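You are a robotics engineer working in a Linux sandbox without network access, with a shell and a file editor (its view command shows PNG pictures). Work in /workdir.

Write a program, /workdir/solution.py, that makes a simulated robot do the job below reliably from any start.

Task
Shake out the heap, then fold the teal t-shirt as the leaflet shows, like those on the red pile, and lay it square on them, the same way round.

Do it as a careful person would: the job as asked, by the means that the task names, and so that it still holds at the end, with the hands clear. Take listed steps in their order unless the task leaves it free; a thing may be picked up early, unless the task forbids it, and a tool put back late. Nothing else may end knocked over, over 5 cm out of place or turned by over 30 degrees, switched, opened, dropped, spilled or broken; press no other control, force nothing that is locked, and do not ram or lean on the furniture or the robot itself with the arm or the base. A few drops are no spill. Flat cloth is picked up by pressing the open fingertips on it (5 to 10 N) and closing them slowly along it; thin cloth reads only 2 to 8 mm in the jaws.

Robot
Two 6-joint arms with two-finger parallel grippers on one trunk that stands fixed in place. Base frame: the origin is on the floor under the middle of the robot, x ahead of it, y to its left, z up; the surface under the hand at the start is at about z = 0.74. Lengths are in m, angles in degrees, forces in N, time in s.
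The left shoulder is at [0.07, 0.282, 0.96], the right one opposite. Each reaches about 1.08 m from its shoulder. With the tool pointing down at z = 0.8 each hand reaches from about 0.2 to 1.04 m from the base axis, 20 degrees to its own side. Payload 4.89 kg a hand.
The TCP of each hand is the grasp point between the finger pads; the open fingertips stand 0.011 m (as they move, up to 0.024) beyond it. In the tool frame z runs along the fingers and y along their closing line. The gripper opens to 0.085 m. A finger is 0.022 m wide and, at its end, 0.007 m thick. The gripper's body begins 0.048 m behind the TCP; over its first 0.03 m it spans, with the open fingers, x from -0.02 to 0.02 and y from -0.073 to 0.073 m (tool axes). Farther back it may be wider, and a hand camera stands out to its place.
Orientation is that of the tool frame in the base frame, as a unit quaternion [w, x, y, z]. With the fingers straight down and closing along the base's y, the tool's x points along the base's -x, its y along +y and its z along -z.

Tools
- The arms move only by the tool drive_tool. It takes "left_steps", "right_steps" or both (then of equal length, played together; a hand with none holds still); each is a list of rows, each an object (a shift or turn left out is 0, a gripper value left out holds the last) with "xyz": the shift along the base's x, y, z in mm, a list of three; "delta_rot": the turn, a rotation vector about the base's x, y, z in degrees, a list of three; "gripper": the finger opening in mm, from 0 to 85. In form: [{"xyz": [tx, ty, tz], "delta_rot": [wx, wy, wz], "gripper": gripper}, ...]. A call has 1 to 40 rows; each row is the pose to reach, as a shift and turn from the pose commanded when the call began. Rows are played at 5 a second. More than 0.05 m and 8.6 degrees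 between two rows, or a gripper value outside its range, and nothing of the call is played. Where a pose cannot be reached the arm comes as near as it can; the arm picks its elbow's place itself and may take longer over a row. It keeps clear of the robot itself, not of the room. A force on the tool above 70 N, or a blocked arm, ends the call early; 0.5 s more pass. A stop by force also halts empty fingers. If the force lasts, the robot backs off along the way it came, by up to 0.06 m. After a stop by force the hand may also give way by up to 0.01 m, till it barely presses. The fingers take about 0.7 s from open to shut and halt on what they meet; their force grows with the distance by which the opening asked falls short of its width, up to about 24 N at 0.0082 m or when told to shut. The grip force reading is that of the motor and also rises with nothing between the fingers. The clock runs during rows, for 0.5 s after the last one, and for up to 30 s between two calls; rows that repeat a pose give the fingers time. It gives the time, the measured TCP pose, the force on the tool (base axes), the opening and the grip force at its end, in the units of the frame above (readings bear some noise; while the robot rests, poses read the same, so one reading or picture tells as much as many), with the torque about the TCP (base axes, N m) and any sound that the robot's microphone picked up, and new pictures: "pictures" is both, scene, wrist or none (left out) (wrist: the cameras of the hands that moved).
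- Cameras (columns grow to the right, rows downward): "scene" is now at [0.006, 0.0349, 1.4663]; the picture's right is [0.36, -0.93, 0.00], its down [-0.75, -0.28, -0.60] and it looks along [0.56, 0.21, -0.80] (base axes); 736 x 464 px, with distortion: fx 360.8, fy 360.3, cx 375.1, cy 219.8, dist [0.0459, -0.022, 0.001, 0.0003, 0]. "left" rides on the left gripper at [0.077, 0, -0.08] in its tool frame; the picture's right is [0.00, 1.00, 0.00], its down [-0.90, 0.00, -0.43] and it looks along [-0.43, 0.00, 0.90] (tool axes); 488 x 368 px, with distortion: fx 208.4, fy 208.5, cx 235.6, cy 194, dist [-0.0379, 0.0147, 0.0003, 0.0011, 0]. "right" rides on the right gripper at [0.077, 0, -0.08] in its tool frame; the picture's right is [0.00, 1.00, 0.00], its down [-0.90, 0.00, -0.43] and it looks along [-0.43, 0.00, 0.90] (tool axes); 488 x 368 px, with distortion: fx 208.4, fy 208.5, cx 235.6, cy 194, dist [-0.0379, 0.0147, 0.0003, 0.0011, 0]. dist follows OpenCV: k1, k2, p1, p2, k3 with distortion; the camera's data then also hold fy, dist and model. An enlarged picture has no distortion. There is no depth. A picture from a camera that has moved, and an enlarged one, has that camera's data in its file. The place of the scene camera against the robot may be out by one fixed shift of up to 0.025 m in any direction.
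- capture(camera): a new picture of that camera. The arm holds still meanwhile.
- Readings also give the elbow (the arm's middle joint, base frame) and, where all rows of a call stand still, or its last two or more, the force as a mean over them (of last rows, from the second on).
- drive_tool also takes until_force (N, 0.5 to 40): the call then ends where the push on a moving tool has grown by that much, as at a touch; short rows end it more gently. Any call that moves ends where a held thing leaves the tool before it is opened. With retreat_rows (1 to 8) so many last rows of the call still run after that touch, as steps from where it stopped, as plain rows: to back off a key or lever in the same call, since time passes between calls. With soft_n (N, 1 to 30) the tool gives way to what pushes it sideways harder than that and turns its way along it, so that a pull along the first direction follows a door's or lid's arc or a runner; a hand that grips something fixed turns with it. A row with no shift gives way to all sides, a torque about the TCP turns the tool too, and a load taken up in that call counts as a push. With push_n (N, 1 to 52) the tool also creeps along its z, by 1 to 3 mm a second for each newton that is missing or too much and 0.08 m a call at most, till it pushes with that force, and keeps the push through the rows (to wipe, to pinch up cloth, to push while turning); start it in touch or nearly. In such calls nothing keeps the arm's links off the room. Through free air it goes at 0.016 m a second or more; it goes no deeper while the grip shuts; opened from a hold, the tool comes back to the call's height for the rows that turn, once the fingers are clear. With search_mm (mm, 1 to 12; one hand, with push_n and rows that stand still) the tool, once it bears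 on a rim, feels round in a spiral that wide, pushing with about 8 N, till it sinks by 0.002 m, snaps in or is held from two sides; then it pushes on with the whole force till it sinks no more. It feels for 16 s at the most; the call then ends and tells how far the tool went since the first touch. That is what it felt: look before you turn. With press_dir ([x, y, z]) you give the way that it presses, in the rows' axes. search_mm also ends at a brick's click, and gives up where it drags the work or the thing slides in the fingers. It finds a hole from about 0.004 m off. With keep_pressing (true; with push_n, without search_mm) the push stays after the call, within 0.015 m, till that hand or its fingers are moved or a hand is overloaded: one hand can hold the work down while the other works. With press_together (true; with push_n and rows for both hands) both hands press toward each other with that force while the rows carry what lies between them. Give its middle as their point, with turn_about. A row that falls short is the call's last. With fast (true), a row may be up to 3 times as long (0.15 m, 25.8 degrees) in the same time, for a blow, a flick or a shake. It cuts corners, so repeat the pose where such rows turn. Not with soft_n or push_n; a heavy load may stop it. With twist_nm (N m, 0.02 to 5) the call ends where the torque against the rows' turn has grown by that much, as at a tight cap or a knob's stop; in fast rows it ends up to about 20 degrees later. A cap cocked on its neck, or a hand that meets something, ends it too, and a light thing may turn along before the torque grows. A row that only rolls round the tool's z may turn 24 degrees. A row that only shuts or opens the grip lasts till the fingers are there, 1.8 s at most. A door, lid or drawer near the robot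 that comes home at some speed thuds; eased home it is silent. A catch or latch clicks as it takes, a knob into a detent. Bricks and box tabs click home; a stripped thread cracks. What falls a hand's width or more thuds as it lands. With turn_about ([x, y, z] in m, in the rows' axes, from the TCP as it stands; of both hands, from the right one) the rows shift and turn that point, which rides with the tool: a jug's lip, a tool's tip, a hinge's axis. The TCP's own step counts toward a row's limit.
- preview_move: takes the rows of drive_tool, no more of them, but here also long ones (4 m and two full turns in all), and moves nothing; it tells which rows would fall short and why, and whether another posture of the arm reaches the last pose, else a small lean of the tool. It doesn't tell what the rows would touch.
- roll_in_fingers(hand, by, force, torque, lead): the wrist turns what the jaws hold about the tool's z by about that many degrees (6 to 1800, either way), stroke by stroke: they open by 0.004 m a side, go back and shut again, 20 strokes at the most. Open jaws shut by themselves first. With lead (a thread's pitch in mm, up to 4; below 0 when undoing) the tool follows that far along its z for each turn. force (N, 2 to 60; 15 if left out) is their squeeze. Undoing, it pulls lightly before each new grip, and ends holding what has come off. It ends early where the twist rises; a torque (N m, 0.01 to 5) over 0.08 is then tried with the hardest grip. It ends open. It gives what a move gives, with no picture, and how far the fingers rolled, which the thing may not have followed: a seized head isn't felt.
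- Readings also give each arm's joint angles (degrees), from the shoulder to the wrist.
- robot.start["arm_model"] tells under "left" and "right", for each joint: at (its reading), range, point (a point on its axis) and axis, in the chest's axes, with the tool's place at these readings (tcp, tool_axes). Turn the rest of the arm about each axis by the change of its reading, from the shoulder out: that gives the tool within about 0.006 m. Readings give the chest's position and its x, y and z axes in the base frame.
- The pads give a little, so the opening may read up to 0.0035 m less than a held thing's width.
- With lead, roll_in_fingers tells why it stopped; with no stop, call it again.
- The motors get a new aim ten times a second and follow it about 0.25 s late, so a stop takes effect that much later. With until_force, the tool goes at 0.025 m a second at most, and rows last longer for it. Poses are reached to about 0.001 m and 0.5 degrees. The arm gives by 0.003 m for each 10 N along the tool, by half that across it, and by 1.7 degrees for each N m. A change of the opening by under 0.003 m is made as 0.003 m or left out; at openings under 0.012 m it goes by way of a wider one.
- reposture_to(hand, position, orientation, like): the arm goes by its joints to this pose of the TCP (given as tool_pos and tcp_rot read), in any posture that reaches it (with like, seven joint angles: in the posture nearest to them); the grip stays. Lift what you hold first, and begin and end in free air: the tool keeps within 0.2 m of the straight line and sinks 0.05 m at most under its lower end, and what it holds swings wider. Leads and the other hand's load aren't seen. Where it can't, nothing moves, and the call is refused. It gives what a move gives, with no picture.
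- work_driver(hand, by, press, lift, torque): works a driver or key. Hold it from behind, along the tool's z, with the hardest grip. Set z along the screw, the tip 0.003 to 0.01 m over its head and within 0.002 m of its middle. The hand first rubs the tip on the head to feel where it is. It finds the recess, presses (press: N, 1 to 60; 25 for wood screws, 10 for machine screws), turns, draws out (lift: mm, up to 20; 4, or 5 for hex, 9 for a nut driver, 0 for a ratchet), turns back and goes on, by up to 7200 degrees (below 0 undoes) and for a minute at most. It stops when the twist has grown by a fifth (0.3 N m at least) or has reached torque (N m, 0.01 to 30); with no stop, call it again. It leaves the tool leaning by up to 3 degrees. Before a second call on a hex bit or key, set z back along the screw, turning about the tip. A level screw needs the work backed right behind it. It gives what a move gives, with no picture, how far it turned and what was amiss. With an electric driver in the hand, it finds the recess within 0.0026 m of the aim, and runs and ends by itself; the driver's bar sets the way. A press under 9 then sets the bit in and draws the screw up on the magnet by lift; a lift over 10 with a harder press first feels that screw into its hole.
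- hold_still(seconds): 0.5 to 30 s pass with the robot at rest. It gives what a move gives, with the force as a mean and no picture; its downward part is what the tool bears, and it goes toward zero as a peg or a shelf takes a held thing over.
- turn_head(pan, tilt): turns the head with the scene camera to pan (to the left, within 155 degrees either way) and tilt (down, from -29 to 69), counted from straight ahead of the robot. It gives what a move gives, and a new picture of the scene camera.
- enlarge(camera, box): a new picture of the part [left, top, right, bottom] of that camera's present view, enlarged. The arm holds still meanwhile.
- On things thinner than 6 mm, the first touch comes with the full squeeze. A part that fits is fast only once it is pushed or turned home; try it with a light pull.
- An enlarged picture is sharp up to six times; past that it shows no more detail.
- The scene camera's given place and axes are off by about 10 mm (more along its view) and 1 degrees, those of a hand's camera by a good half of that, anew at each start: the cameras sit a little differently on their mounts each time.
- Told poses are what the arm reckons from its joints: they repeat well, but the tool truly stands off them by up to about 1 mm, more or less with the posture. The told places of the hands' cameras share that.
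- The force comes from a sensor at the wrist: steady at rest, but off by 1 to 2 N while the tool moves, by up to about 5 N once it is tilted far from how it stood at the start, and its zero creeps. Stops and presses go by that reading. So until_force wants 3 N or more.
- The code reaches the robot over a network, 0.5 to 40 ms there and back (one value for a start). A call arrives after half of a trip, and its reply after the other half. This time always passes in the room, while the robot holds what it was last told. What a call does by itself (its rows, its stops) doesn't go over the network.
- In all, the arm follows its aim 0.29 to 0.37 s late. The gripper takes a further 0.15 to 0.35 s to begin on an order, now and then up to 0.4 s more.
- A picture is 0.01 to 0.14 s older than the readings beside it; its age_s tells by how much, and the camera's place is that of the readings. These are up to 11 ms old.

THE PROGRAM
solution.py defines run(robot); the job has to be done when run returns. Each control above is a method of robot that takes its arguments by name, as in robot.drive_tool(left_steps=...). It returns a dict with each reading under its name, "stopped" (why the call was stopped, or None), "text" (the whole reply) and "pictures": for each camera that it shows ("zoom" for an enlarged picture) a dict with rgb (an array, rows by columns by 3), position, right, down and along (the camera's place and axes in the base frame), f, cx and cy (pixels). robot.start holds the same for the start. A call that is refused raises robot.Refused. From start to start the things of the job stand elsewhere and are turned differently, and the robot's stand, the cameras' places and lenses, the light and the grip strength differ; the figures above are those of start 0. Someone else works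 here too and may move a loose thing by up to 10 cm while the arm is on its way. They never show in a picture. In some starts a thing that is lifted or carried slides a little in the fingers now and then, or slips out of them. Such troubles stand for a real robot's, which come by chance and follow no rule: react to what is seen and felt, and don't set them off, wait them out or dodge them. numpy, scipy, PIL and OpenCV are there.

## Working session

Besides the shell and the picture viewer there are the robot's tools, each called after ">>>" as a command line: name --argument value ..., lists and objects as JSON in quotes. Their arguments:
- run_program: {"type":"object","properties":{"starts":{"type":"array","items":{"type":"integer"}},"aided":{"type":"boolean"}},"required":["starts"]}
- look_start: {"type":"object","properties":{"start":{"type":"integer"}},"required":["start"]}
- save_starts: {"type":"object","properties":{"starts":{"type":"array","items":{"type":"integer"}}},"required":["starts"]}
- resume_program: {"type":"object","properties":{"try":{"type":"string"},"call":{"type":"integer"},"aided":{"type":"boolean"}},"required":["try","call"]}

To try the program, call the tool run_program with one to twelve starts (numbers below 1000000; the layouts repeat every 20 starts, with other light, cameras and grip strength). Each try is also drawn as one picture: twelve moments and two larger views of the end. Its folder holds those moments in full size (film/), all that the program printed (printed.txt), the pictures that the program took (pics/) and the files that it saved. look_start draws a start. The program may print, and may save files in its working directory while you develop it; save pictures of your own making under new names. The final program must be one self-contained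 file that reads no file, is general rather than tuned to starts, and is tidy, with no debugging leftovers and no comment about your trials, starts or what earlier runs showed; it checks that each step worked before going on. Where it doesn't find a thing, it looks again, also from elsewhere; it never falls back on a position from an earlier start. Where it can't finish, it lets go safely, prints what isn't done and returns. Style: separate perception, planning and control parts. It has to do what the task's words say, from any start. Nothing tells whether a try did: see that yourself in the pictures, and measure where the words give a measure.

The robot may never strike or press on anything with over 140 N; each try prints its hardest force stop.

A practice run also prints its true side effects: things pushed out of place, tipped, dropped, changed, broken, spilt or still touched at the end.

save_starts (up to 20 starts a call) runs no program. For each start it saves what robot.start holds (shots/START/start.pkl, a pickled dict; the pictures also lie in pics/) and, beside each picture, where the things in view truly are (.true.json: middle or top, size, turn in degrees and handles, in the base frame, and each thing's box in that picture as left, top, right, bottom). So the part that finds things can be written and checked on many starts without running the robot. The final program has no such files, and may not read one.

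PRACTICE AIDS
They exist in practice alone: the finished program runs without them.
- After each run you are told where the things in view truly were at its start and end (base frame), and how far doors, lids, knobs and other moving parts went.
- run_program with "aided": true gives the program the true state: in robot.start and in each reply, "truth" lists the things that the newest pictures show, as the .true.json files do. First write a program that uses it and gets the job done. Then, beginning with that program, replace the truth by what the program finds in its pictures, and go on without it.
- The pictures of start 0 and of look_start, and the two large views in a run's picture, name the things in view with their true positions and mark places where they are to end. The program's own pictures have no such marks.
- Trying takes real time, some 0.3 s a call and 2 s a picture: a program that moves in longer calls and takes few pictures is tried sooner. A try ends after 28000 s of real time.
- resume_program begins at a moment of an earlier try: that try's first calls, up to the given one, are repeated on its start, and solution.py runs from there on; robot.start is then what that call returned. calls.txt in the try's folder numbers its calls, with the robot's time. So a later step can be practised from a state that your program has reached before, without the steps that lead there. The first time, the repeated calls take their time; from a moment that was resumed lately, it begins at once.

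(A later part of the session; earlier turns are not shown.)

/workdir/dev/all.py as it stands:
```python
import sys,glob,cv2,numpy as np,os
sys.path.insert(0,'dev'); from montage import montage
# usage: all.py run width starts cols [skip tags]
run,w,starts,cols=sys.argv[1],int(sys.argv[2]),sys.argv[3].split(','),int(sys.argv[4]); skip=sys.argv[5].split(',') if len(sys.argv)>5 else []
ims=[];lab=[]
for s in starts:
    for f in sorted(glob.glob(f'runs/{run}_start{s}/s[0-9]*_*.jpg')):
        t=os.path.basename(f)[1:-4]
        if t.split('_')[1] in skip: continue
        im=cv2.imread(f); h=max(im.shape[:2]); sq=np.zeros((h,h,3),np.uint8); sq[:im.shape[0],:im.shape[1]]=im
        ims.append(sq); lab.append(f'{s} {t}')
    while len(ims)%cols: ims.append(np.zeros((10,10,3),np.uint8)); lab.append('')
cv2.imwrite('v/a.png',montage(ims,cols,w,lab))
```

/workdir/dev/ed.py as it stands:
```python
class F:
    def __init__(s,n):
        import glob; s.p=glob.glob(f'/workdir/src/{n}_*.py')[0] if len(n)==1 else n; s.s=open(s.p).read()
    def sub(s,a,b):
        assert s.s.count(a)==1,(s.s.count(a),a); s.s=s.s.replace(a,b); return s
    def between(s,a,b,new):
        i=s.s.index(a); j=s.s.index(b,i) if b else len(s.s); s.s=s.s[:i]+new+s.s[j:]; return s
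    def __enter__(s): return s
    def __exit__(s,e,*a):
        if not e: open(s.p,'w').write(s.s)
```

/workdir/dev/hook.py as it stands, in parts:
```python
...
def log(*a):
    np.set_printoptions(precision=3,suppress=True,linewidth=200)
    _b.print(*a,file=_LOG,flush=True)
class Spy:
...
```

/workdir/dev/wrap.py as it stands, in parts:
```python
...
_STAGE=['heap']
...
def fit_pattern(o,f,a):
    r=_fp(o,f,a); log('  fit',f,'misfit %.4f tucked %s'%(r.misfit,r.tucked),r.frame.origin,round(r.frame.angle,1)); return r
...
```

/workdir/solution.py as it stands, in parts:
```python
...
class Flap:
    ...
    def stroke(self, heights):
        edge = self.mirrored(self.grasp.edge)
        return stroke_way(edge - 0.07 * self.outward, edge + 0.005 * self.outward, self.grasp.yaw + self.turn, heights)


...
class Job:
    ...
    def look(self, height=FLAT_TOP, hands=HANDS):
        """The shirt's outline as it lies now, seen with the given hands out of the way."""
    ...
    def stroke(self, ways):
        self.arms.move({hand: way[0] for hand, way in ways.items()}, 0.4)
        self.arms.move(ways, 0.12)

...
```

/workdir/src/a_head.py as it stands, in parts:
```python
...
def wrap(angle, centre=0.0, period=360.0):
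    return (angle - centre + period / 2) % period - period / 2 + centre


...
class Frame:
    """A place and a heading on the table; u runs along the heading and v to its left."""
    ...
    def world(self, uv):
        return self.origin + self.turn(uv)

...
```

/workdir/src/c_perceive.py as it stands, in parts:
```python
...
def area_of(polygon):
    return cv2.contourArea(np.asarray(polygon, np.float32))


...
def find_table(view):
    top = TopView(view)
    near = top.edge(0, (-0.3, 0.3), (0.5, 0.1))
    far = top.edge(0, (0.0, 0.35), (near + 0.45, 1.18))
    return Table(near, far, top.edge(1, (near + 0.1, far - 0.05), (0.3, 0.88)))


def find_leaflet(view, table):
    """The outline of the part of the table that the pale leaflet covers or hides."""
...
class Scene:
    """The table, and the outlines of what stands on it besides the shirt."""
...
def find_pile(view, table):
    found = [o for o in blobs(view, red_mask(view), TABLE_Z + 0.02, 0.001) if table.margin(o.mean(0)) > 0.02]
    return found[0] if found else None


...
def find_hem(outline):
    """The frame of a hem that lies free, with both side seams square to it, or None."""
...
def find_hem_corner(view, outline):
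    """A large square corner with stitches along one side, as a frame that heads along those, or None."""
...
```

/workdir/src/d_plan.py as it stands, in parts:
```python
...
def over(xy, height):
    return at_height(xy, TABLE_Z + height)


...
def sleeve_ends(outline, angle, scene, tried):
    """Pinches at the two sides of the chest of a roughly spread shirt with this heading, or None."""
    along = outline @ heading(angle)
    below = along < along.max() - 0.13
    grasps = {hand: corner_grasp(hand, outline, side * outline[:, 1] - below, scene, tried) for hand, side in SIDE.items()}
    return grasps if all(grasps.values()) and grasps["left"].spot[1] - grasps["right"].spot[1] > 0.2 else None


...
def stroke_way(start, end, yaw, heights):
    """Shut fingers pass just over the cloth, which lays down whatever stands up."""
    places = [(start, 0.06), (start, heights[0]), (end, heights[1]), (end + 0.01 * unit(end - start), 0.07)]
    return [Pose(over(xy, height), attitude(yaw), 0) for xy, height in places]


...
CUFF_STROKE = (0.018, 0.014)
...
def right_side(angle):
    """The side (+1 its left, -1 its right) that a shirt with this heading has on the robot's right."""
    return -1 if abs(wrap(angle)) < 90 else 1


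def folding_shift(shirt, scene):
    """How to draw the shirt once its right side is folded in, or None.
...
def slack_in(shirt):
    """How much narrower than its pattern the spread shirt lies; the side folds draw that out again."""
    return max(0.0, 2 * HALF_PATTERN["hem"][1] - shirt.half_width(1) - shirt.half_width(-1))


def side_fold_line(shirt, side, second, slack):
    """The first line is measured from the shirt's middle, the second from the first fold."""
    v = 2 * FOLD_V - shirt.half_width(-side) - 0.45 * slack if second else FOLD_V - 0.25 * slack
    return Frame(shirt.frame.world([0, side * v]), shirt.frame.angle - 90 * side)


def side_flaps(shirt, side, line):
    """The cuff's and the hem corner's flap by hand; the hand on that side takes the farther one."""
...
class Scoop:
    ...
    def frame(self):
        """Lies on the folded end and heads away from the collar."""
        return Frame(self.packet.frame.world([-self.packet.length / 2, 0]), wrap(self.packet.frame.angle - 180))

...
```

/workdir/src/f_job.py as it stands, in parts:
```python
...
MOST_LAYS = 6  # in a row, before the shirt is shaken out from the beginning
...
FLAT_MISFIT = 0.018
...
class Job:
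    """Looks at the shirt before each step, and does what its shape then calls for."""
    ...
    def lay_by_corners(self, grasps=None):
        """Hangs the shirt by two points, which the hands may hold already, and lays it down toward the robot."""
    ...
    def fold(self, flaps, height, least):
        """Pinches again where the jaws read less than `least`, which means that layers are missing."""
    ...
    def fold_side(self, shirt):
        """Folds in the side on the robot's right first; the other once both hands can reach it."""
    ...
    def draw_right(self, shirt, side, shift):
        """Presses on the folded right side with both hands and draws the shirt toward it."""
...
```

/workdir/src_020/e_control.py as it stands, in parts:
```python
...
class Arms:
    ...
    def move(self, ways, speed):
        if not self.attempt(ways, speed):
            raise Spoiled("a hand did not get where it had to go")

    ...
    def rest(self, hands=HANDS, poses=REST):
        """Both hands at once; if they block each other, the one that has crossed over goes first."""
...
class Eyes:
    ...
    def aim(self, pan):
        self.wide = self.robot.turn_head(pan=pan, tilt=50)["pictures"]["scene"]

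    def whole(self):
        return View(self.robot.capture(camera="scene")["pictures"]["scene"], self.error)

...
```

View /workdir/v/a.png

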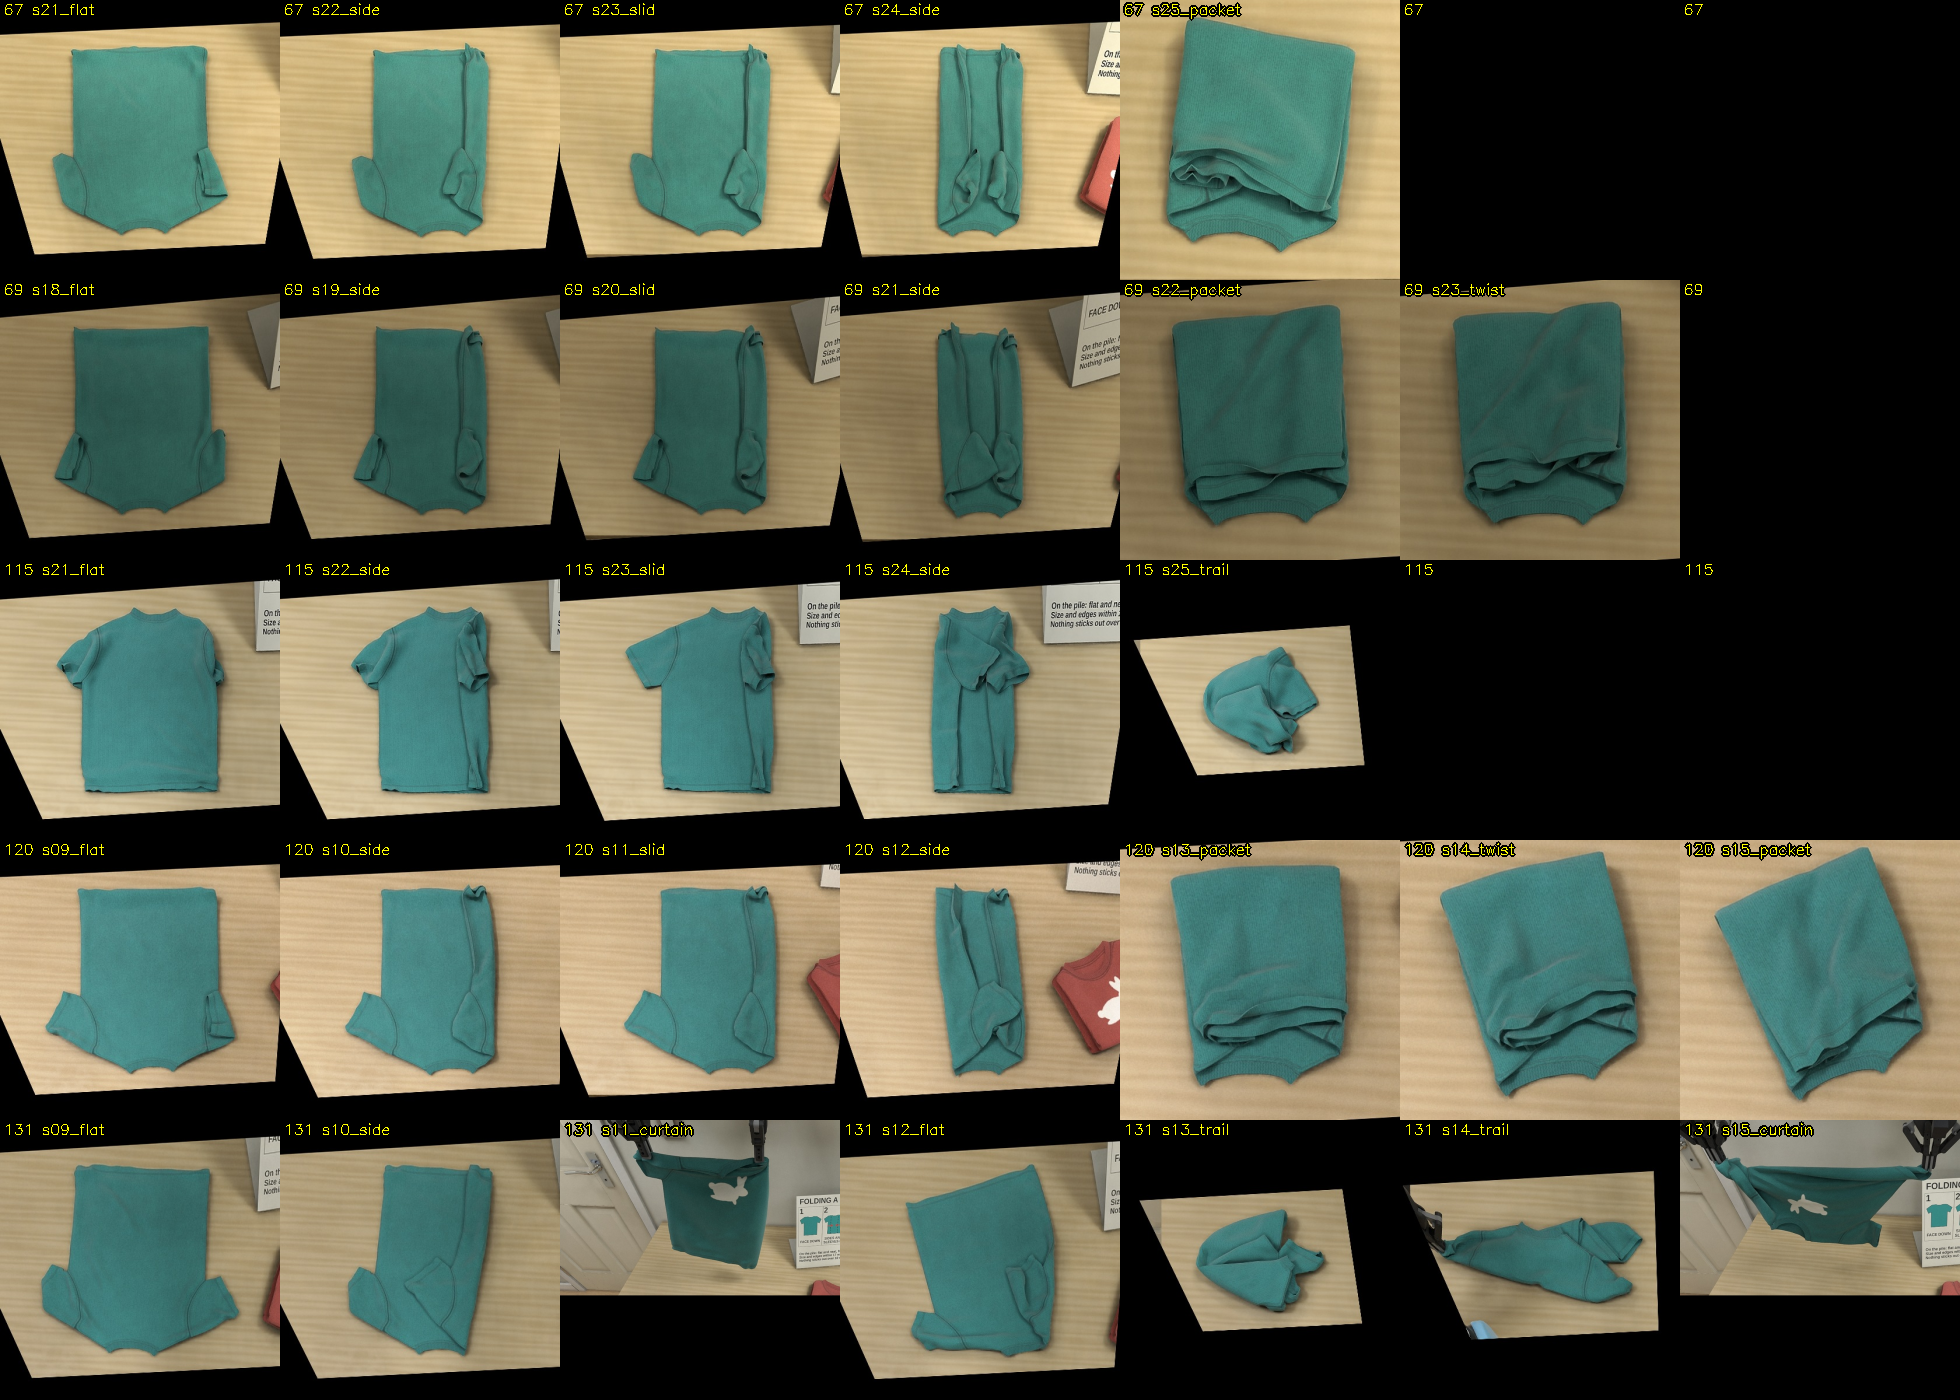

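```bash
cd /workdir && grep -n -E 'TRUE|fit |^> ' runs/021_start162/log.txt | sed -n 1,200p | grep -B6 -A3 'fit \[\] misfit 0.01' | cut -c1-260 | head -70; sed -n 75,95p runs/021_start162/calls.txt | cut -c1-120; grep -h -m1 TRUE runs/016_start*/log.txt | cut -c1-220 | head -3
```

```text
105:  #76 enlarge TRUE [[0.513, 0.217, 1.237], [0.524, -0.09, 1.233], [0.522, -0.096, 0.899], [0.521, 0.22, 0.899]] [0.501, 0.062, 0.835] top 1.248 open 0.13 box [[0.497, 0.258, 0.897], [0.476, -0.125, 0.896], [0.532, -0.102, 0.991], [0.508, 0.254, 0.898]]
106:  #77 enlarge TRUE [[0.513, 0.217, 1.237], [0.524, -0.09, 1.233], [0.521, -0.096, 0.899], [0.521, 0.219, 0.898]] [0.502, 0.062, 0.835] top 1.248 open 0.13 box [[0.475, -0.125, 0.896], [0.532, -0.101, 0.991], [0.508, 0.253, 0.898], [0.497, 0.257, 0.897]]
113:> step
114:> look 0.003
116:  #85 capture TRUE [[0.74, 0.216, 0.742], [0.749, -0.093, 0.749], [0.385, -0.093, 0.757], [0.412, 0.22, 0.743]] [0.328, 0.066, 0.742] top 0.766 open 0.92 box [[0.397, 0.265, 0.745], [0.387, -0.139, 0.747], [0.749, -0.093, 0.749], [0.744, 0.214, 0.75]]
117:  #86 enlarge TRUE [[0.74, 0.216, 0.742], [0.749, -0.093, 0.749], [0.385, -0.093, 0.757], [0.412, 0.22, 0.743]] [0.328, 0.066, 0.742] top 0.766 open 0.92 box [[0.397, 0.265, 0.745], [0.387, -0.139, 0.747], [0.749, -0.093, 0.749], [0.744, 0.214, 0.75]]
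119:  fit [] misfit 0.0150 tucked [1, -1] [0.757 0.056] 178.7
120:> SLEEVES
121:> lay_by_corners
125:> hang 0.554 0.34 0.53 0
132:  #95 enlarge TRUE [[0.596, 0.226, 0.831], [0.589, -0.089, 0.829], [0.534, -0.11, 1.154], [0.55, 0.236, 1.134]] [0.53, 0.067, 1.078] top 1.165 open 0.22 box [[0.532, 0.245, 1.14], [0.534, -0.118, 1.161], [0.582, -0.117, 1.154], [0.6, 0.259, 1.097]]
136:> step
137:> look 0.003
139:  #100 capture TRUE [[0.689, 0.232, 0.742], [0.692, -0.09, 0.743], [0.33, -0.106, 0.767], [0.35, 0.233, 0.741]] [0.276, 0.068, 0.742] top 0.775 open 0.92 box [[0.331, 0.256, 0.752], [0.34, -0.132, 0.742], [0.692, -0.09, 0.743], [0.689, 0.232, 0.742]]
140:  #101 enlarge TRUE [[0.689, 0.232, 0.742], [0.692, -0.09, 0.743], [0.33, -0.106, 0.767], [0.35, 0.233, 0.741]] [0.276, 0.068, 0.742] top 0.775 open 0.92 box [[0.331, 0.256, 0.752], [0.34, -0.132, 0.742], [0.692, -0.09, 0.743], [0.689, 0.232, 0.742]]
142:  fit [] misfit 0.0197 tucked [1, -1] [0.703 0.072] -179.0
143:> lay_by_hem
147:> hang 0.51 0.428 0.30000000000000004 90
154:  #110 enlarge TRUE [[0.513, 0.223, 1.239], [0.514, -0.093, 1.23], [0.474, -0.101, 0.898], [0.514, 0.218, 0.897]] [0.499, 0.06, 0.837] top 1.249 open 0.11 box [[0.477, -0.123, 0.908], [0.494, -0.141, 0.903], [0.532, 0.216, 0.922], [0.479, 0.242, 0.893]]
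155:  #111 enlarge TRUE [[0.513, 0.223, 1.239], [0.514, -0.093, 1.23], [0.473, -0.101, 0.898], [0.514, 0.217, 0.897]] [0.499, 0.06, 0.837] top 1.249 open 0.11 box [[0.493, -0.141, 0.903], [0.493, -0.141, 0.903], [0.532, 0.215, 0.922], [0.479, 0.242, 0.893]]
162:> step
163:> look 0.003
165:  #119 capture TRUE [[0.754, 0.218, 0.742], [0.738, -0.099, 0.741], [0.388, -0.109, 0.755], [0.46, 0.263, 0.741]] [0.335, 0.071, 0.742] top 0.764 open 0.92 box [[0.396, -0.143, 0.75], [0.738, -0.099, 0.741], [0.754, 0.218, 0.742], [0.392, 0.247, 0.745]]
166:  #120 enlarge TRUE [[0.754, 0.218, 0.742], [0.738, -0.099, 0.741], [0.388, -0.109, 0.755], [0.46, 0.263, 0.741]] [0.335, 0.071, 0.742] top 0.764 open 0.92 box [[0.396, -0.143, 0.75], [0.738, -0.099, 0.741], [0.754, 0.218, 0.742], [0.392, 0.247, 0.745]]
168:  fit [] misfit 0.0131 tucked [1, -1] [0.765 0.057] 178.1
169:> SLEEVES
170:> lay_by_corners
174:> hang 0.554 0.34 0.53 0
--
203:  #144 enlarge TRUE [[0.513, 0.225, 1.239], [0.515, -0.09, 1.231], [0.503, -0.12, 0.895], [0.513, 0.219, 0.903]] [0.519, 0.062, 0.838] top 1.25 open 0.12 box [[0.468, 0.239, 0.895], [0.478, -0.113, 0.985], [0.535, -0.116, 0.902], [0.525, 0.215, 0.913]]
204:  #145 enlarge TRUE [[0.514, 0.225, 1.239], [0.516, -0.09, 1.231], [0.503, -0.127, 0.896], [0.514, 0.219, 0.903]] [0.522, 0.062, 0.838] top 1.25 open 0.12 box [[0.47, 0.239, 0.894], [0.48, -0.116, 0.986], [0.535, -0.118, 0.902], [0.519, 0.222, 0.908]]
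211:> step
212:> look 0.003
214:  #153 capture TRUE [[0.737, 0.224, 0.742], [0.733, -0.097, 0.741], [0.383, -0.105, 0.757], [0.406, 0.211, 0.741]] [0.324, 0.06, 0.742] top 0.761 open 0.93 box [[0.379, 0.251, 0.748], [0.387, -0.146, 0.744], [0.736, -0.096, 0.751], [0.737, 0.224, 0.742]]
215:  #154 enlarge TRUE [[0.737, 0.224, 0.742], [0.733, -0.097, 0.741], [0.383, -0.105, 0.757], [0.406, 0.211, 0.741]] [0.324, 0.06, 0.742] top 0.761 open 0.93 box [[0.379, 0.251, 0.748], [0.387, -0.146, 0.744], [0.736, -0.096, 0.751], [0.737, 0.224, 0.742]]
217:  fit [] misfit 0.0112 tucked [1, -1] [0.756 0.06 ] 179.8
218:> lay_by_hem
222:> hang 0.51 0.428 0.30000000000000004 90
229:  #163 enlarge TRUE [[0.511, 0.228, 1.241], [0.511, -0.099, 1.24], [0.469, -0.101, 0.898], [0.508, 0.217, 0.901]] [0.507, 0.062, 0.84] top 1.254 open 0.11 box [[0.48, 0.253, 0.9], [0.479, -0.134, 0.901], [0.491, -0.139, 0.909], [0.532, 0.21, 0.994]]
230:  #164 enlarge TRUE [[0.51, 0.228, 1.241], [0.51, -0.099, 1.24], [0.468, -0.101, 0.898], [0.506, 0.215, 0.902]] [0.506, 0.061, 0.841] top 1.254 open 0.11 box [[0.478, -0.134, 0.901], [0.488, -0.14, 0.9], [0.533, 0.209, 0.994], [0.481, 0.253, 0.9]]
237:> step
238:> look 0.003
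240:  #172 capture TRUE [[0.745, 0.227, 0.742], [0.763, -0.092, 0.742], [0.402, -0.112, 0.755], [0.413, 0.205, 0.743]] [0.338, 0.047, 0.742] top 0.761 open 0.95 box [[0.387, 0.242, 0.746], [0.408, -0.155, 0.745], [0.763, -0.092, 0.742], [0.745, 0.227, 0.742]]
241:  #173 enlarge TRUE [[0.745, 0.227, 0.742], [0.763, -0.092, 0.742], [0.402, -0.112, 0.755], [0.413, 0.205, 0.743]] [0.338, 0.047, 0.742] top 0.761 open 0.95 box [[0.387, 0.242, 0.746], [0.408, -0.155, 0.745], [0.763, -0.092, 0.742], [0.745, 0.227, 0.742]]
243:  fit [] misfit 0.0125 tucked [1, -1] [0.768 0.064] -177.8
244:> lay_by_hem
248:> hang 0.51 0.428 0.30000000000000004 90
255:  #182 enlarge TRUE [[0.512, 0.224, 1.241], [0.517, -0.09, 1.231], [0.474, -0.106, 0.908], [0.522, 0.219, 0.911]] [0.505, 0.06, 0.848] top 1.253 open 0.11 box [[0.486, -0.138, 0.912], [0.497, -0.144, 0.911], [0.518, 0.242, 0.927], [0.497, 0.256, 0.91]]
256:  #183 enlarge TRUE [[0.512, 0.224, 1.241], [0.518, -0.09, 1.231], [0.476, -0.105, 0.908], [0.523, 0.219, 0.911]] [0.508, 0.06, 0.848] top 1.253 open 0.11 box [[0.487, -0.138, 0.912], [0.497, -0.144, 0.911], [0.518, 0.242, 0.927], [0.498, 0.255, 0.91]]
263:> step
264:> look 0.003
266:  #191 capture TRUE [[0.782, 0.212, 0.743], [0.739, -0.082, 0.741], [0.406, -0.093, 0.755], [0.447, 0.225, 0.744]] [0.354, 0.072, 0.742] top 0.761 open 0.89 box [[0.41, -0.134, 0.746], [0.746, -0.085, 0.759], [0.783, 0.216, 0.754], [0.418, 0.259, 0.749]]
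267:  #192 enlarge TRUE [[0.782, 0.212, 0.743], [0.739, -0.082, 0.741], [0.406, -0.093, 0.755], [0.447, 0.225, 0.744]] [0.354, 0.072, 0.742] top 0.761 open 0.89 box [[0.41, -0.134, 0.746], [0.746, -0.085, 0.759], [0.783, 0.216, 0.754], [0.418, 0.259, 0.749]]
269:  fit [] misfit 0.0194 tucked [1, -1] [0.78  0.061] 178.3
270:> find_two_ends
281:> look
282:  #203 capture TRUE [[0.524, 0.331, 0.741], [0.56, 0.205, 0.752], [0.472, 0.185, 0.752], [0.434, 0.279, 0.756]] [0.328, 0.283, 0.759] top 0.794 open 0.32 box [[0.287, 0.289, 0.759], [0.473, 0.182, 0.745], [0.597, 0.274, 0.749], [0.445, 0.431, 0.763]]
75 123.7 s drive_tool
76 123.7 s enlarge
77 123.8 s enlarge
78 128.0 s drive_tool
79 131.6 s drive_tool
80 132.8 s drive_tool
81 134.2 s drive_tool
82 135.8 s drive_tool
83 138.3 s drive_tool
84 140.9 s drive_tool
85 141.0 s capture
86 141.1 s enlarge
87 143.6 s drive_tool
88 144.8 s drive_tool
89 148.0 s drive_tool
90 149.0 s drive_tool
91 151.1 s drive_tool
92 152.9 s drive_tool
93 153.7 s drive_tool
94 155.5 s drive_tool
95 155.5 s enlarge
  #4 enlarge TRUE [[0.322, -0.255, 0.742], [0.321, 0.078, 0.742], [0.667, 0.165, 0.743], [0.669, -0.34, 0.743]] [0.756, -0.087, 0.742] top 0.748 open 1.0 box [[0.321, 0.078, 0.742], [0.322, -0.255, 0.742], [0.669, -0.34,
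  #4 enlarge TRUE [[0.23, -0.121, 0.742], [0.227, 0.212, 0.742], [0.573, 0.3, 0.743], [0.577, -0.205, 0.743]] [0.663, 0.048, 0.742] top 0.748 open 1.0 box [[0.227, 0.212, 0.742], [0.23, -0.121, 0.742], [0.577, -0.205, 0.
  #4 enlarge TRUE [[0.22, -0.104, 0.742], [0.227, 0.229, 0.742], [0.575, 0.308, 0.743], [0.565, -0.197, 0.743]] [0.658, 0.054, 0.742] top 0.748 open 1.0 box [[0.227, 0.229, 0.742], [0.22, -0.104, 0.742], [0.565, -0.197, 
```

```bash
cd /workdir && for s in 171 147 151 140 155 160 149; do echo == $s; grep -E 'TRUE|fit ' runs/021_start$s/log.txt | grep -B1 -E 'fit \[\] misfit 0.0[012]' | sed -E 's/TRUE.*top/top/; s/box.*//' | cut -c1-120 | grep -v '^--' | paste - - ; done; grep ONPILE runs/020_start120/log.txt | cut -c1-200
```

```text
== 171
  #98 enlarge top 0.783 open 0.93 	  fit [] misfit 0.0134 tucked [1, -1] [0.719 0.163] -179.8
  #132 enlarge top 0.764 open 0.95 	  fit [] misfit 0.0137 tucked [1, -1] [0.728 0.164] -179.0
  #166 enlarge top 0.763 open 0.95 	  fit [] misfit 0.0136 tucked [1] [0.714 0.168] -178.5
  #185 enlarge top 0.772 open 0.87 	  fit [] misfit 0.0223 tucked [1, -1] [0.745 0.161] 176.0
  #204 enlarge top 0.77 open 0.86 	  fit [] misfit 0.0252 tucked [1, -1] [0.756 0.164] -179.3
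  #223 enlarge top 0.763 open 0.84 	  fit [] misfit 0.0290 tucked [1, -1] [0.769 0.164] -179.5
== 147
  #204 enlarge top 0.766 open 0.9 	  fit [] misfit 0.0175 tucked [1, -1] [0.305 0.056] 0.3
  #238 enlarge top 0.758 open 0.96 	  fit [] misfit 0.0158 tucked [] [0.306 0.051] 0.8
== 151
  #86 enlarge top 0.765 open 0.9 	  fit [] misfit 0.0227 tucked [-1] [0.744 0.161] 177.1
  #120 enlarge top 0.769 open 0.94 	  fit [] misfit 0.0168 tucked [-1] [0.739 0.158] 175.6
== 140
  #71 enlarge top 0.763 open 0.94 	  fit [] misfit 0.0102 tucked [-1] [0.752 0.175] 178.6
== 155
  #71 enlarge top 0.767 open 0.95 	  fit [] misfit 0.0134 tucked [-1] [0.75  0.186] 178.6
== 160
  #71 enlarge top 0.766 open 0.95 	  fit [] misfit 0.0116 tucked [-1] [0.762 0.179] 179.7
== 149
  #86 enlarge top 0.763 open 0.96 	  fit [] misfit 0.0144 tucked [-1] [0.779 0.056] -176.2
  ONPILE laid box [[-174.0, 91.0], [-132.0, -50.0], [68.0, -90.0], [88.0, 81.0]] neck [19. 91.] hem [[81.0, 35.0], [56.0, -53.0]] top 0.834
  ONPILE slipped box [[-175.0, 92.0], [-162.0, -15.0], [69.0, -98.0], [93.0, 68.0]] neck [18. 88.] hem [[80.0, 22.0], [64.0, -52.0]] top 0.833
  ONPILE endhead box [[-175.0, 92.0], [-161.0, -16.0], [69.0, -99.0], [94.0, 67.0]] neck [16. 93.] hem [[80.0, 23.0], [64.0, -57.0]] top 0.827
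```

```bash
cd /workdir && cp -r src src_021 && grep -h '  cal' runs/021_start162/log.txt runs/021_start171/log.txt | cut -c1-200; PYTHONPATH=dev python - <<'E'
from ed import F
with F('d') as f:
    f.sub('''def cuff_grasp(shirt, side):
    """A pinch where the outline crosses the sleeve's middle line."""
    sleeve = Frame(shirt.frame.world([0.34, 0.15 * side]), shirt.frame.angle + 113 * side)
''','''def sleeve_frame(shirt, side):
    """Lies on the armhole and heads along the sleeve's middle line."""
    return Frame(shirt.frame.world([0.34, 0.15 * side]), shirt.frame.angle + 113 * side)


def sleeve_stroke_ways(shirt, heights):
    """Strokes outward over the tucked sleeves, which turn back a cuff that lies folded over."""
    ways = {}
    for side in shirt.tucked:
        sleeve = sleeve_frame(shirt, side)
        hand = "right" if side == right_side(shirt.frame.angle) else "left"
        ways[hand] = stroke_way(*sleeve.world([[-0.02, 0], [0.11, 0]]), wrap(sleeve.angle - 90, 0, 180), heights)
    return ways


def cuff_grasp(shirt, side):
    """A pinch where the outline crosses the sleeve's middle line."""
    sleeve = sleeve_frame(shirt, side)
''')
E
cat > dev/exp_base.py <<'E'
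def run(robot):
    robot=Spy(robot)
    try:
        job=Job(robot); job.eyes.aim(3); job.eyes.error=np.array(CAL)/1000
        job.arms.rest(); view=job.eyes.whole(); table=find_table(view); job.scene=Scene(table,find_leaflet(view,table),find_pile(view,table))
        _STAGE[0]='flat'; experiment(job)
    except Exception:
        import traceback; log(traceback.format_exc())
    log('END')
E
```

```text
  cal [ 19.704  -3.213 -30.505  13.218  -0.355   2.185] Table(near=np.float64(0.20400000000000013), far=np.float64(0.8960000000000007), left=np.float64(0.5480000000000014), width=1.2) pile left -0.229
  cal [  9.379  -4.845 -29.143  -9.804   9.508  -9.305] Table(near=np.float64(0.1840000000000001), far=np.float64(0.9000000000000007), left=np.float64(0.5920000000000014), width=1.2) pile left -0.1275
```

```bash
cd /workdir && cat > dev/exp1.py <<'E'
CAL=[19.704,-3.213,-30.505,13.218,-0.355,2.185]
def experiment(job):
    for heights in ((0.011,0.009),(0.007,0.006)):
        shirt=fit_pattern(job.look(),[],(0,180))
        if not shirt.tucked: return
        job.stroke(sleeve_stroke_ways(shirt,heights))
    fit_pattern(job.look(),[],(0,180))
E
cat src/[a-z]_*.py dev/hook.py dev/wrap.py dev/exp_base.py dev/exp1.py > solution.py && python -m py_compile solution.py
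```

```text
(no output)
```

>>> resume_program --try "021_start162" --call 84 --aided true

```text
start 162: the program ran to its end; ended at 157 s after 14 calls; force stops 0; side effects: none; picture: runs/022_start162/film.png
truly, at the start (base frame, m): teal t-shirt middle [0.411, 0.269, 0.772], its own corners (two of the hem, then the upper outer ends) [[0.332, 0.265, 0.741], [0.404, 0.274, 0.741], [0.46, 0.171, 0.741], [0.356, 0.346, 0.741]], the middle of its top edge [0.495, 0.247, 0.745], 20% lying open; t-shirt leaflet middle [0.726, -0.397, 0.873], turned -93.0 degrees; folded red t-shirt middle [0.378, -0.339, 0.771], turned -79.0 degrees; folded red t-shirt middle [0.388, -0.327, 0.75], turned -82.0 degrees
truly, at the end (base frame, m): teal t-shirt middle [0.525, 0.119, 0.743], its own corners (two of the hem, then the upper outer ends) [[0.765, 0.219, 0.742], [0.705, -0.087, 0.749], [0.363, -0.09, 0.752], [0.45, 0.307, 0.742]], the middle of its top edge [0.334, 0.17, 0.742], 96% lying open; t-shirt leaflet middle [0.726, -0.397, 0.873], turned -93.0 degrees
```

```bash
cd /workdir; cut -c1-200 runs/022_start162/log.txt; python dev/all.py 022 480 162 3
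```

```text
  #1 turn_ t=142.0 r=1088
  #2 capture TRUE [[0.74, 0.216, 0.742], [0.749, -0.093, 0.749], [0.385, -0.093, 0.757], [0.412, 0.22, 0.743]] [0.328, 0.066, 0.742] top 0.766 open 0.92 box [[0.397, 0.265, 0.745], [0.387, -0.139, 0.7
> look
  #3 capture TRUE [[0.74, 0.216, 0.742], [0.749, -0.093, 0.749], [0.385, -0.093, 0.757], [0.412, 0.22, 0.743]] [0.328, 0.066, 0.742] top 0.766 open 0.92 box [[0.397, 0.265, 0.745], [0.387, -0.139, 0.7
  #4 enlarge TRUE [[0.74, 0.216, 0.742], [0.749, -0.093, 0.749], [0.385, -0.093, 0.757], [0.412, 0.22, 0.743]] [0.328, 0.066, 0.742] top 0.766 open 0.92 box [[0.397, 0.265, 0.745], [0.387, -0.139, 0.7
  area 0.139 [0.535 0.064] print 0.000
  fit [] misfit 0.0150 tucked [1, -1] [0.757 0.056] 178.6
  #5 drive t=145.2 r=1095 l[0.412, 0.196, 0.824] F[0.2, 0.3, 0.2] o0.0 g29.3 r[0.406, -0.067, 0.824] F[1.2, -0.1, -0.5] o0.0 g28.6
  #6 drive t=148.4 r=1107 l[0.47, 0.323, 0.834] F[0.1, -0.1, -0.5] o0.0 g29.0 r[0.457, -0.197, 0.834] F[0.4, 0.6, -0.6] o0.0 g28.5
> look
  #7 drive t=149.9 r=1109 l[0.55, 0.29, 1.224] F[-0.4, 0.1, -0.2] o0.0 g28.3 r[0.55, -0.29, 1.224] F[0.5, 0.5, -1.0] o0.0 g28.7
  #8 capture TRUE [[0.74, 0.216, 0.742], [0.749, -0.093, 0.749], [0.416, -0.179, 0.754], [0.414, 0.225, 0.741]] [0.329, 0.068, 0.742] top 0.759 open 0.96 box [[0.399, 0.269, 0.746], [0.416, -0.179, 0.
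  #9 enlarge TRUE [[0.74, 0.216, 0.742], [0.749, -0.093, 0.749], [0.416, -0.179, 0.754], [0.414, 0.225, 0.741]] [0.329, 0.068, 0.742] top 0.759 open 0.96 box [[0.399, 0.269, 0.746], [0.416, -0.179, 0.
  area 0.144 [0.535 0.043] print 0.000
  fit [] misfit 0.0159 tucked [-1] [0.758 0.056] 178.3
  #10 drive t=152.0 r=1114 l[0.414, 0.198, 0.825] F[0.1, -0.2, 0.2] o0.0 g29.3
  #11 drive t=155.2 r=1128 l[0.472, 0.325, 0.834] F[0.0, -0.1, -0.4] o0.0 g29.1
> look
  #12 drive t=156.7 r=1130 l[0.55, 0.29, 1.224] F[-0.7, 0.2, 0.1] o0.0 g29.0
  #13 capture TRUE [[0.765, 0.219, 0.742], [0.705, -0.087, 0.749], [0.363, -0.09, 0.752], [0.45, 0.307, 0.742]] [0.334, 0.17, 0.742] top 0.756 open 0.96 box [[0.363, -0.09, 0.752], [0.705, -0.087, 0.7
  #14 enlarge TRUE [[0.765, 0.219, 0.742], [0.705, -0.087, 0.749], [0.363, -0.09, 0.752], [0.45, 0.307, 0.742]] [0.334, 0.17, 0.742] top 0.756 open 0.96 box [[0.363, -0.09, 0.752], [0.705, -0.087, 0.7
  area 0.145 [0.543 0.128] print 0.000
  fit [] misfit 0.0127 tucked [-1] [0.75  0.064] 166.1
END
```

View /workdir/v/a.png

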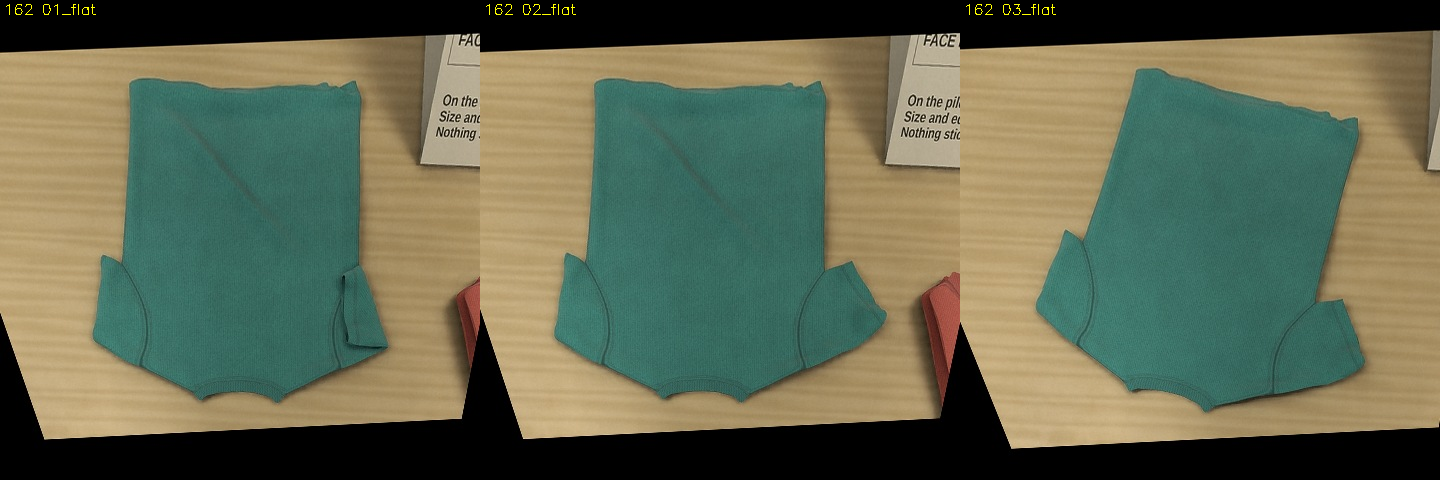

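```bash
cd /workdir && PYTHONPATH=dev python - <<'E'
from ed import F
with F('d') as f:
    f.between('def sleeve_stroke_ways(shirt, heights):','def cuff_grasp(shirt, side):','''def sleeve_stroke_way(shirt, side):
    """A stroke outward over a sleeve, which turns back a cuff that lies folded over."""
    sleeve = sleeve_frame(shirt, side)
    return stroke_way(*sleeve.world([[-0.02, 0], [0.11, 0]]), wrap(sleeve.angle - 90, 0, 180), SLEEVE_STROKE)


''')
    f.sub('CUFF_STROKE = (0.018, 0.014)','SLEEVE_STROKE, CUFF_STROKE = (0.011, 0.009), (0.018, 0.014)  # before and after a side is folded in')
with F('f') as f:
    f.sub('''        self.strokes = []     # strokes''','''        self.stroked = []     # the sides whose sleeve was stroked since then
        self.strokes = []     # strokes''')
    f.sub('''        flat = shirt.misfit < FLAT_MISFIT and right_side(shirt.frame.angle) not in shirt.tucked
        return''','''        right = right_side(shirt.frame.angle)
        flat = shirt.misfit < FLAT_MISFIT and not (right in shirt.tucked and right in self.stroked)
        return''')
    f.sub('''        self.folds = 0
        hem, corner = find_hem(outline), find_hem_corner(self.view, outline)
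        spread = area_of(outline) > 0.055 and len(self.lays) < MOST_LAYS
        if spread and self.lays[-1:] == ["hem"] and (grasps := sleeve_ends(outline, self.heading, self.scene, self.tried)):
            self.lay_by_corners(grasps)
        elif hem and abs(''','''        self.folds, self.stroked = 0, []
        after_hem = self.lays[-1:] == ["hem"]
        spread = area_of(outline) > 0.055 and len(self.lays) < MOST_LAYS
        hem = find_hem(outline) if spread or not after_hem else None
        corner = find_hem_corner(self.view, outline)
        if spread and after_hem and (grasps := sleeve_ends(outline, self.heading, self.scene, self.tried)):
            self.lay_by_corners(grasps)
        elif hem and abs(''')
    f.between('    def fold_side(self, shirt):','    def draw_right(self','''    def fold_side(self, shirt):
        """Folds in the side on the robot's right first; the other once both hands can reach it."""
        right = right_side(shirt.frame.angle)
        side = -right if self.folds else right
        if self.folds and (shift := folding_shift(shirt, self.scene)) is not None:
            self.draw_right(shirt, right, shift)
        elif side in shirt.tucked and side not in self.stroked:
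            self.stroked.append(side)
            self.stroke({"left" if self.folds else "right": sleeve_stroke_way(shirt, side)})
        else:
            self.slack = self.slack if self.folds else slack_in(shirt)
            flaps = side_flaps(shirt, side, side_fold_line(shirt, side, self.folds, self.slack))
            self.fold(flaps, 0.005, 0.001)
            hand, sleeve = next(iter(flaps.items()))
            self.arms.move({hand: sleeve.stroke(CUFF_STROKE)}, 0.12)

''')
E
sed -i 's/# the sides whose sleeve was stroked since then/# the sides whose sleeve was stroked since it was last laid/' src/f_job.py
grep -n -A8 'def sleeve_stroke_way' src/d_plan.py; grep -n -B2 -A3 'def draw_right' src/f_job.py; cat dev/ed.py; python dev/sheet.py 021 440 140,142,155,160 laid,slipped,end:0,endhead
```

```text
305:def sleeve_stroke_way(shirt, side):
306-    """A stroke outward over a sleeve, which turns back a cuff that lies folded over."""
307-    sleeve = sleeve_frame(shirt, side)
308-    return stroke_way(*sleeve.world([[-0.02, 0], [0.11, 0]]), wrap(sleeve.angle - 90, 0, 180), SLEEVE_STROKE)
309-
310-
311-def cuff_grasp(shirt, side):
312-    """A pinch where the outline crosses the sleeve's middle line."""
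313-    sleeve = sleeve_frame(shirt, side)
330-            self.arms.move({hand: sleeve.stroke(CUFF_STROKE)}, 0.12)
331-
332:    def draw_right(self, shirt, side, shift):
333-        """Presses on the folded right side with both hands and draws the shirt toward it."""
334-        spots = sorted((shirt.frame.world([u, 0.055 * side]) for u in (0.11, 0.33)), key=lambda xy: xy[0])
335-        poses = {hand: Pose(over(spot, 0.006), attitude(), 25) for hand, spot in zip(HANDS, spots)}
class F:
    def __init__(s,n):
        import glob; s.p=glob.glob(f'/workdir/src/{n}_*.py')[0] if len(n)==1 else n; s.s=open(s.p).read()
    def sub(s,a,b):
        assert s.s.count(a)==1,(s.s.count(a),a); s.s=s.s.replace(a,b); return s
    def between(s,a,b,new):
        i=s.s.index(a); j=s.s.index(b,i) if b else len(s.s); s.s=s.s[:i]+new+s.s[j:]; return s
    def __enter__(s): return s
    def __exit__(s,e,*a):
        if not e: open(s.p,'w').write(s.s)
```

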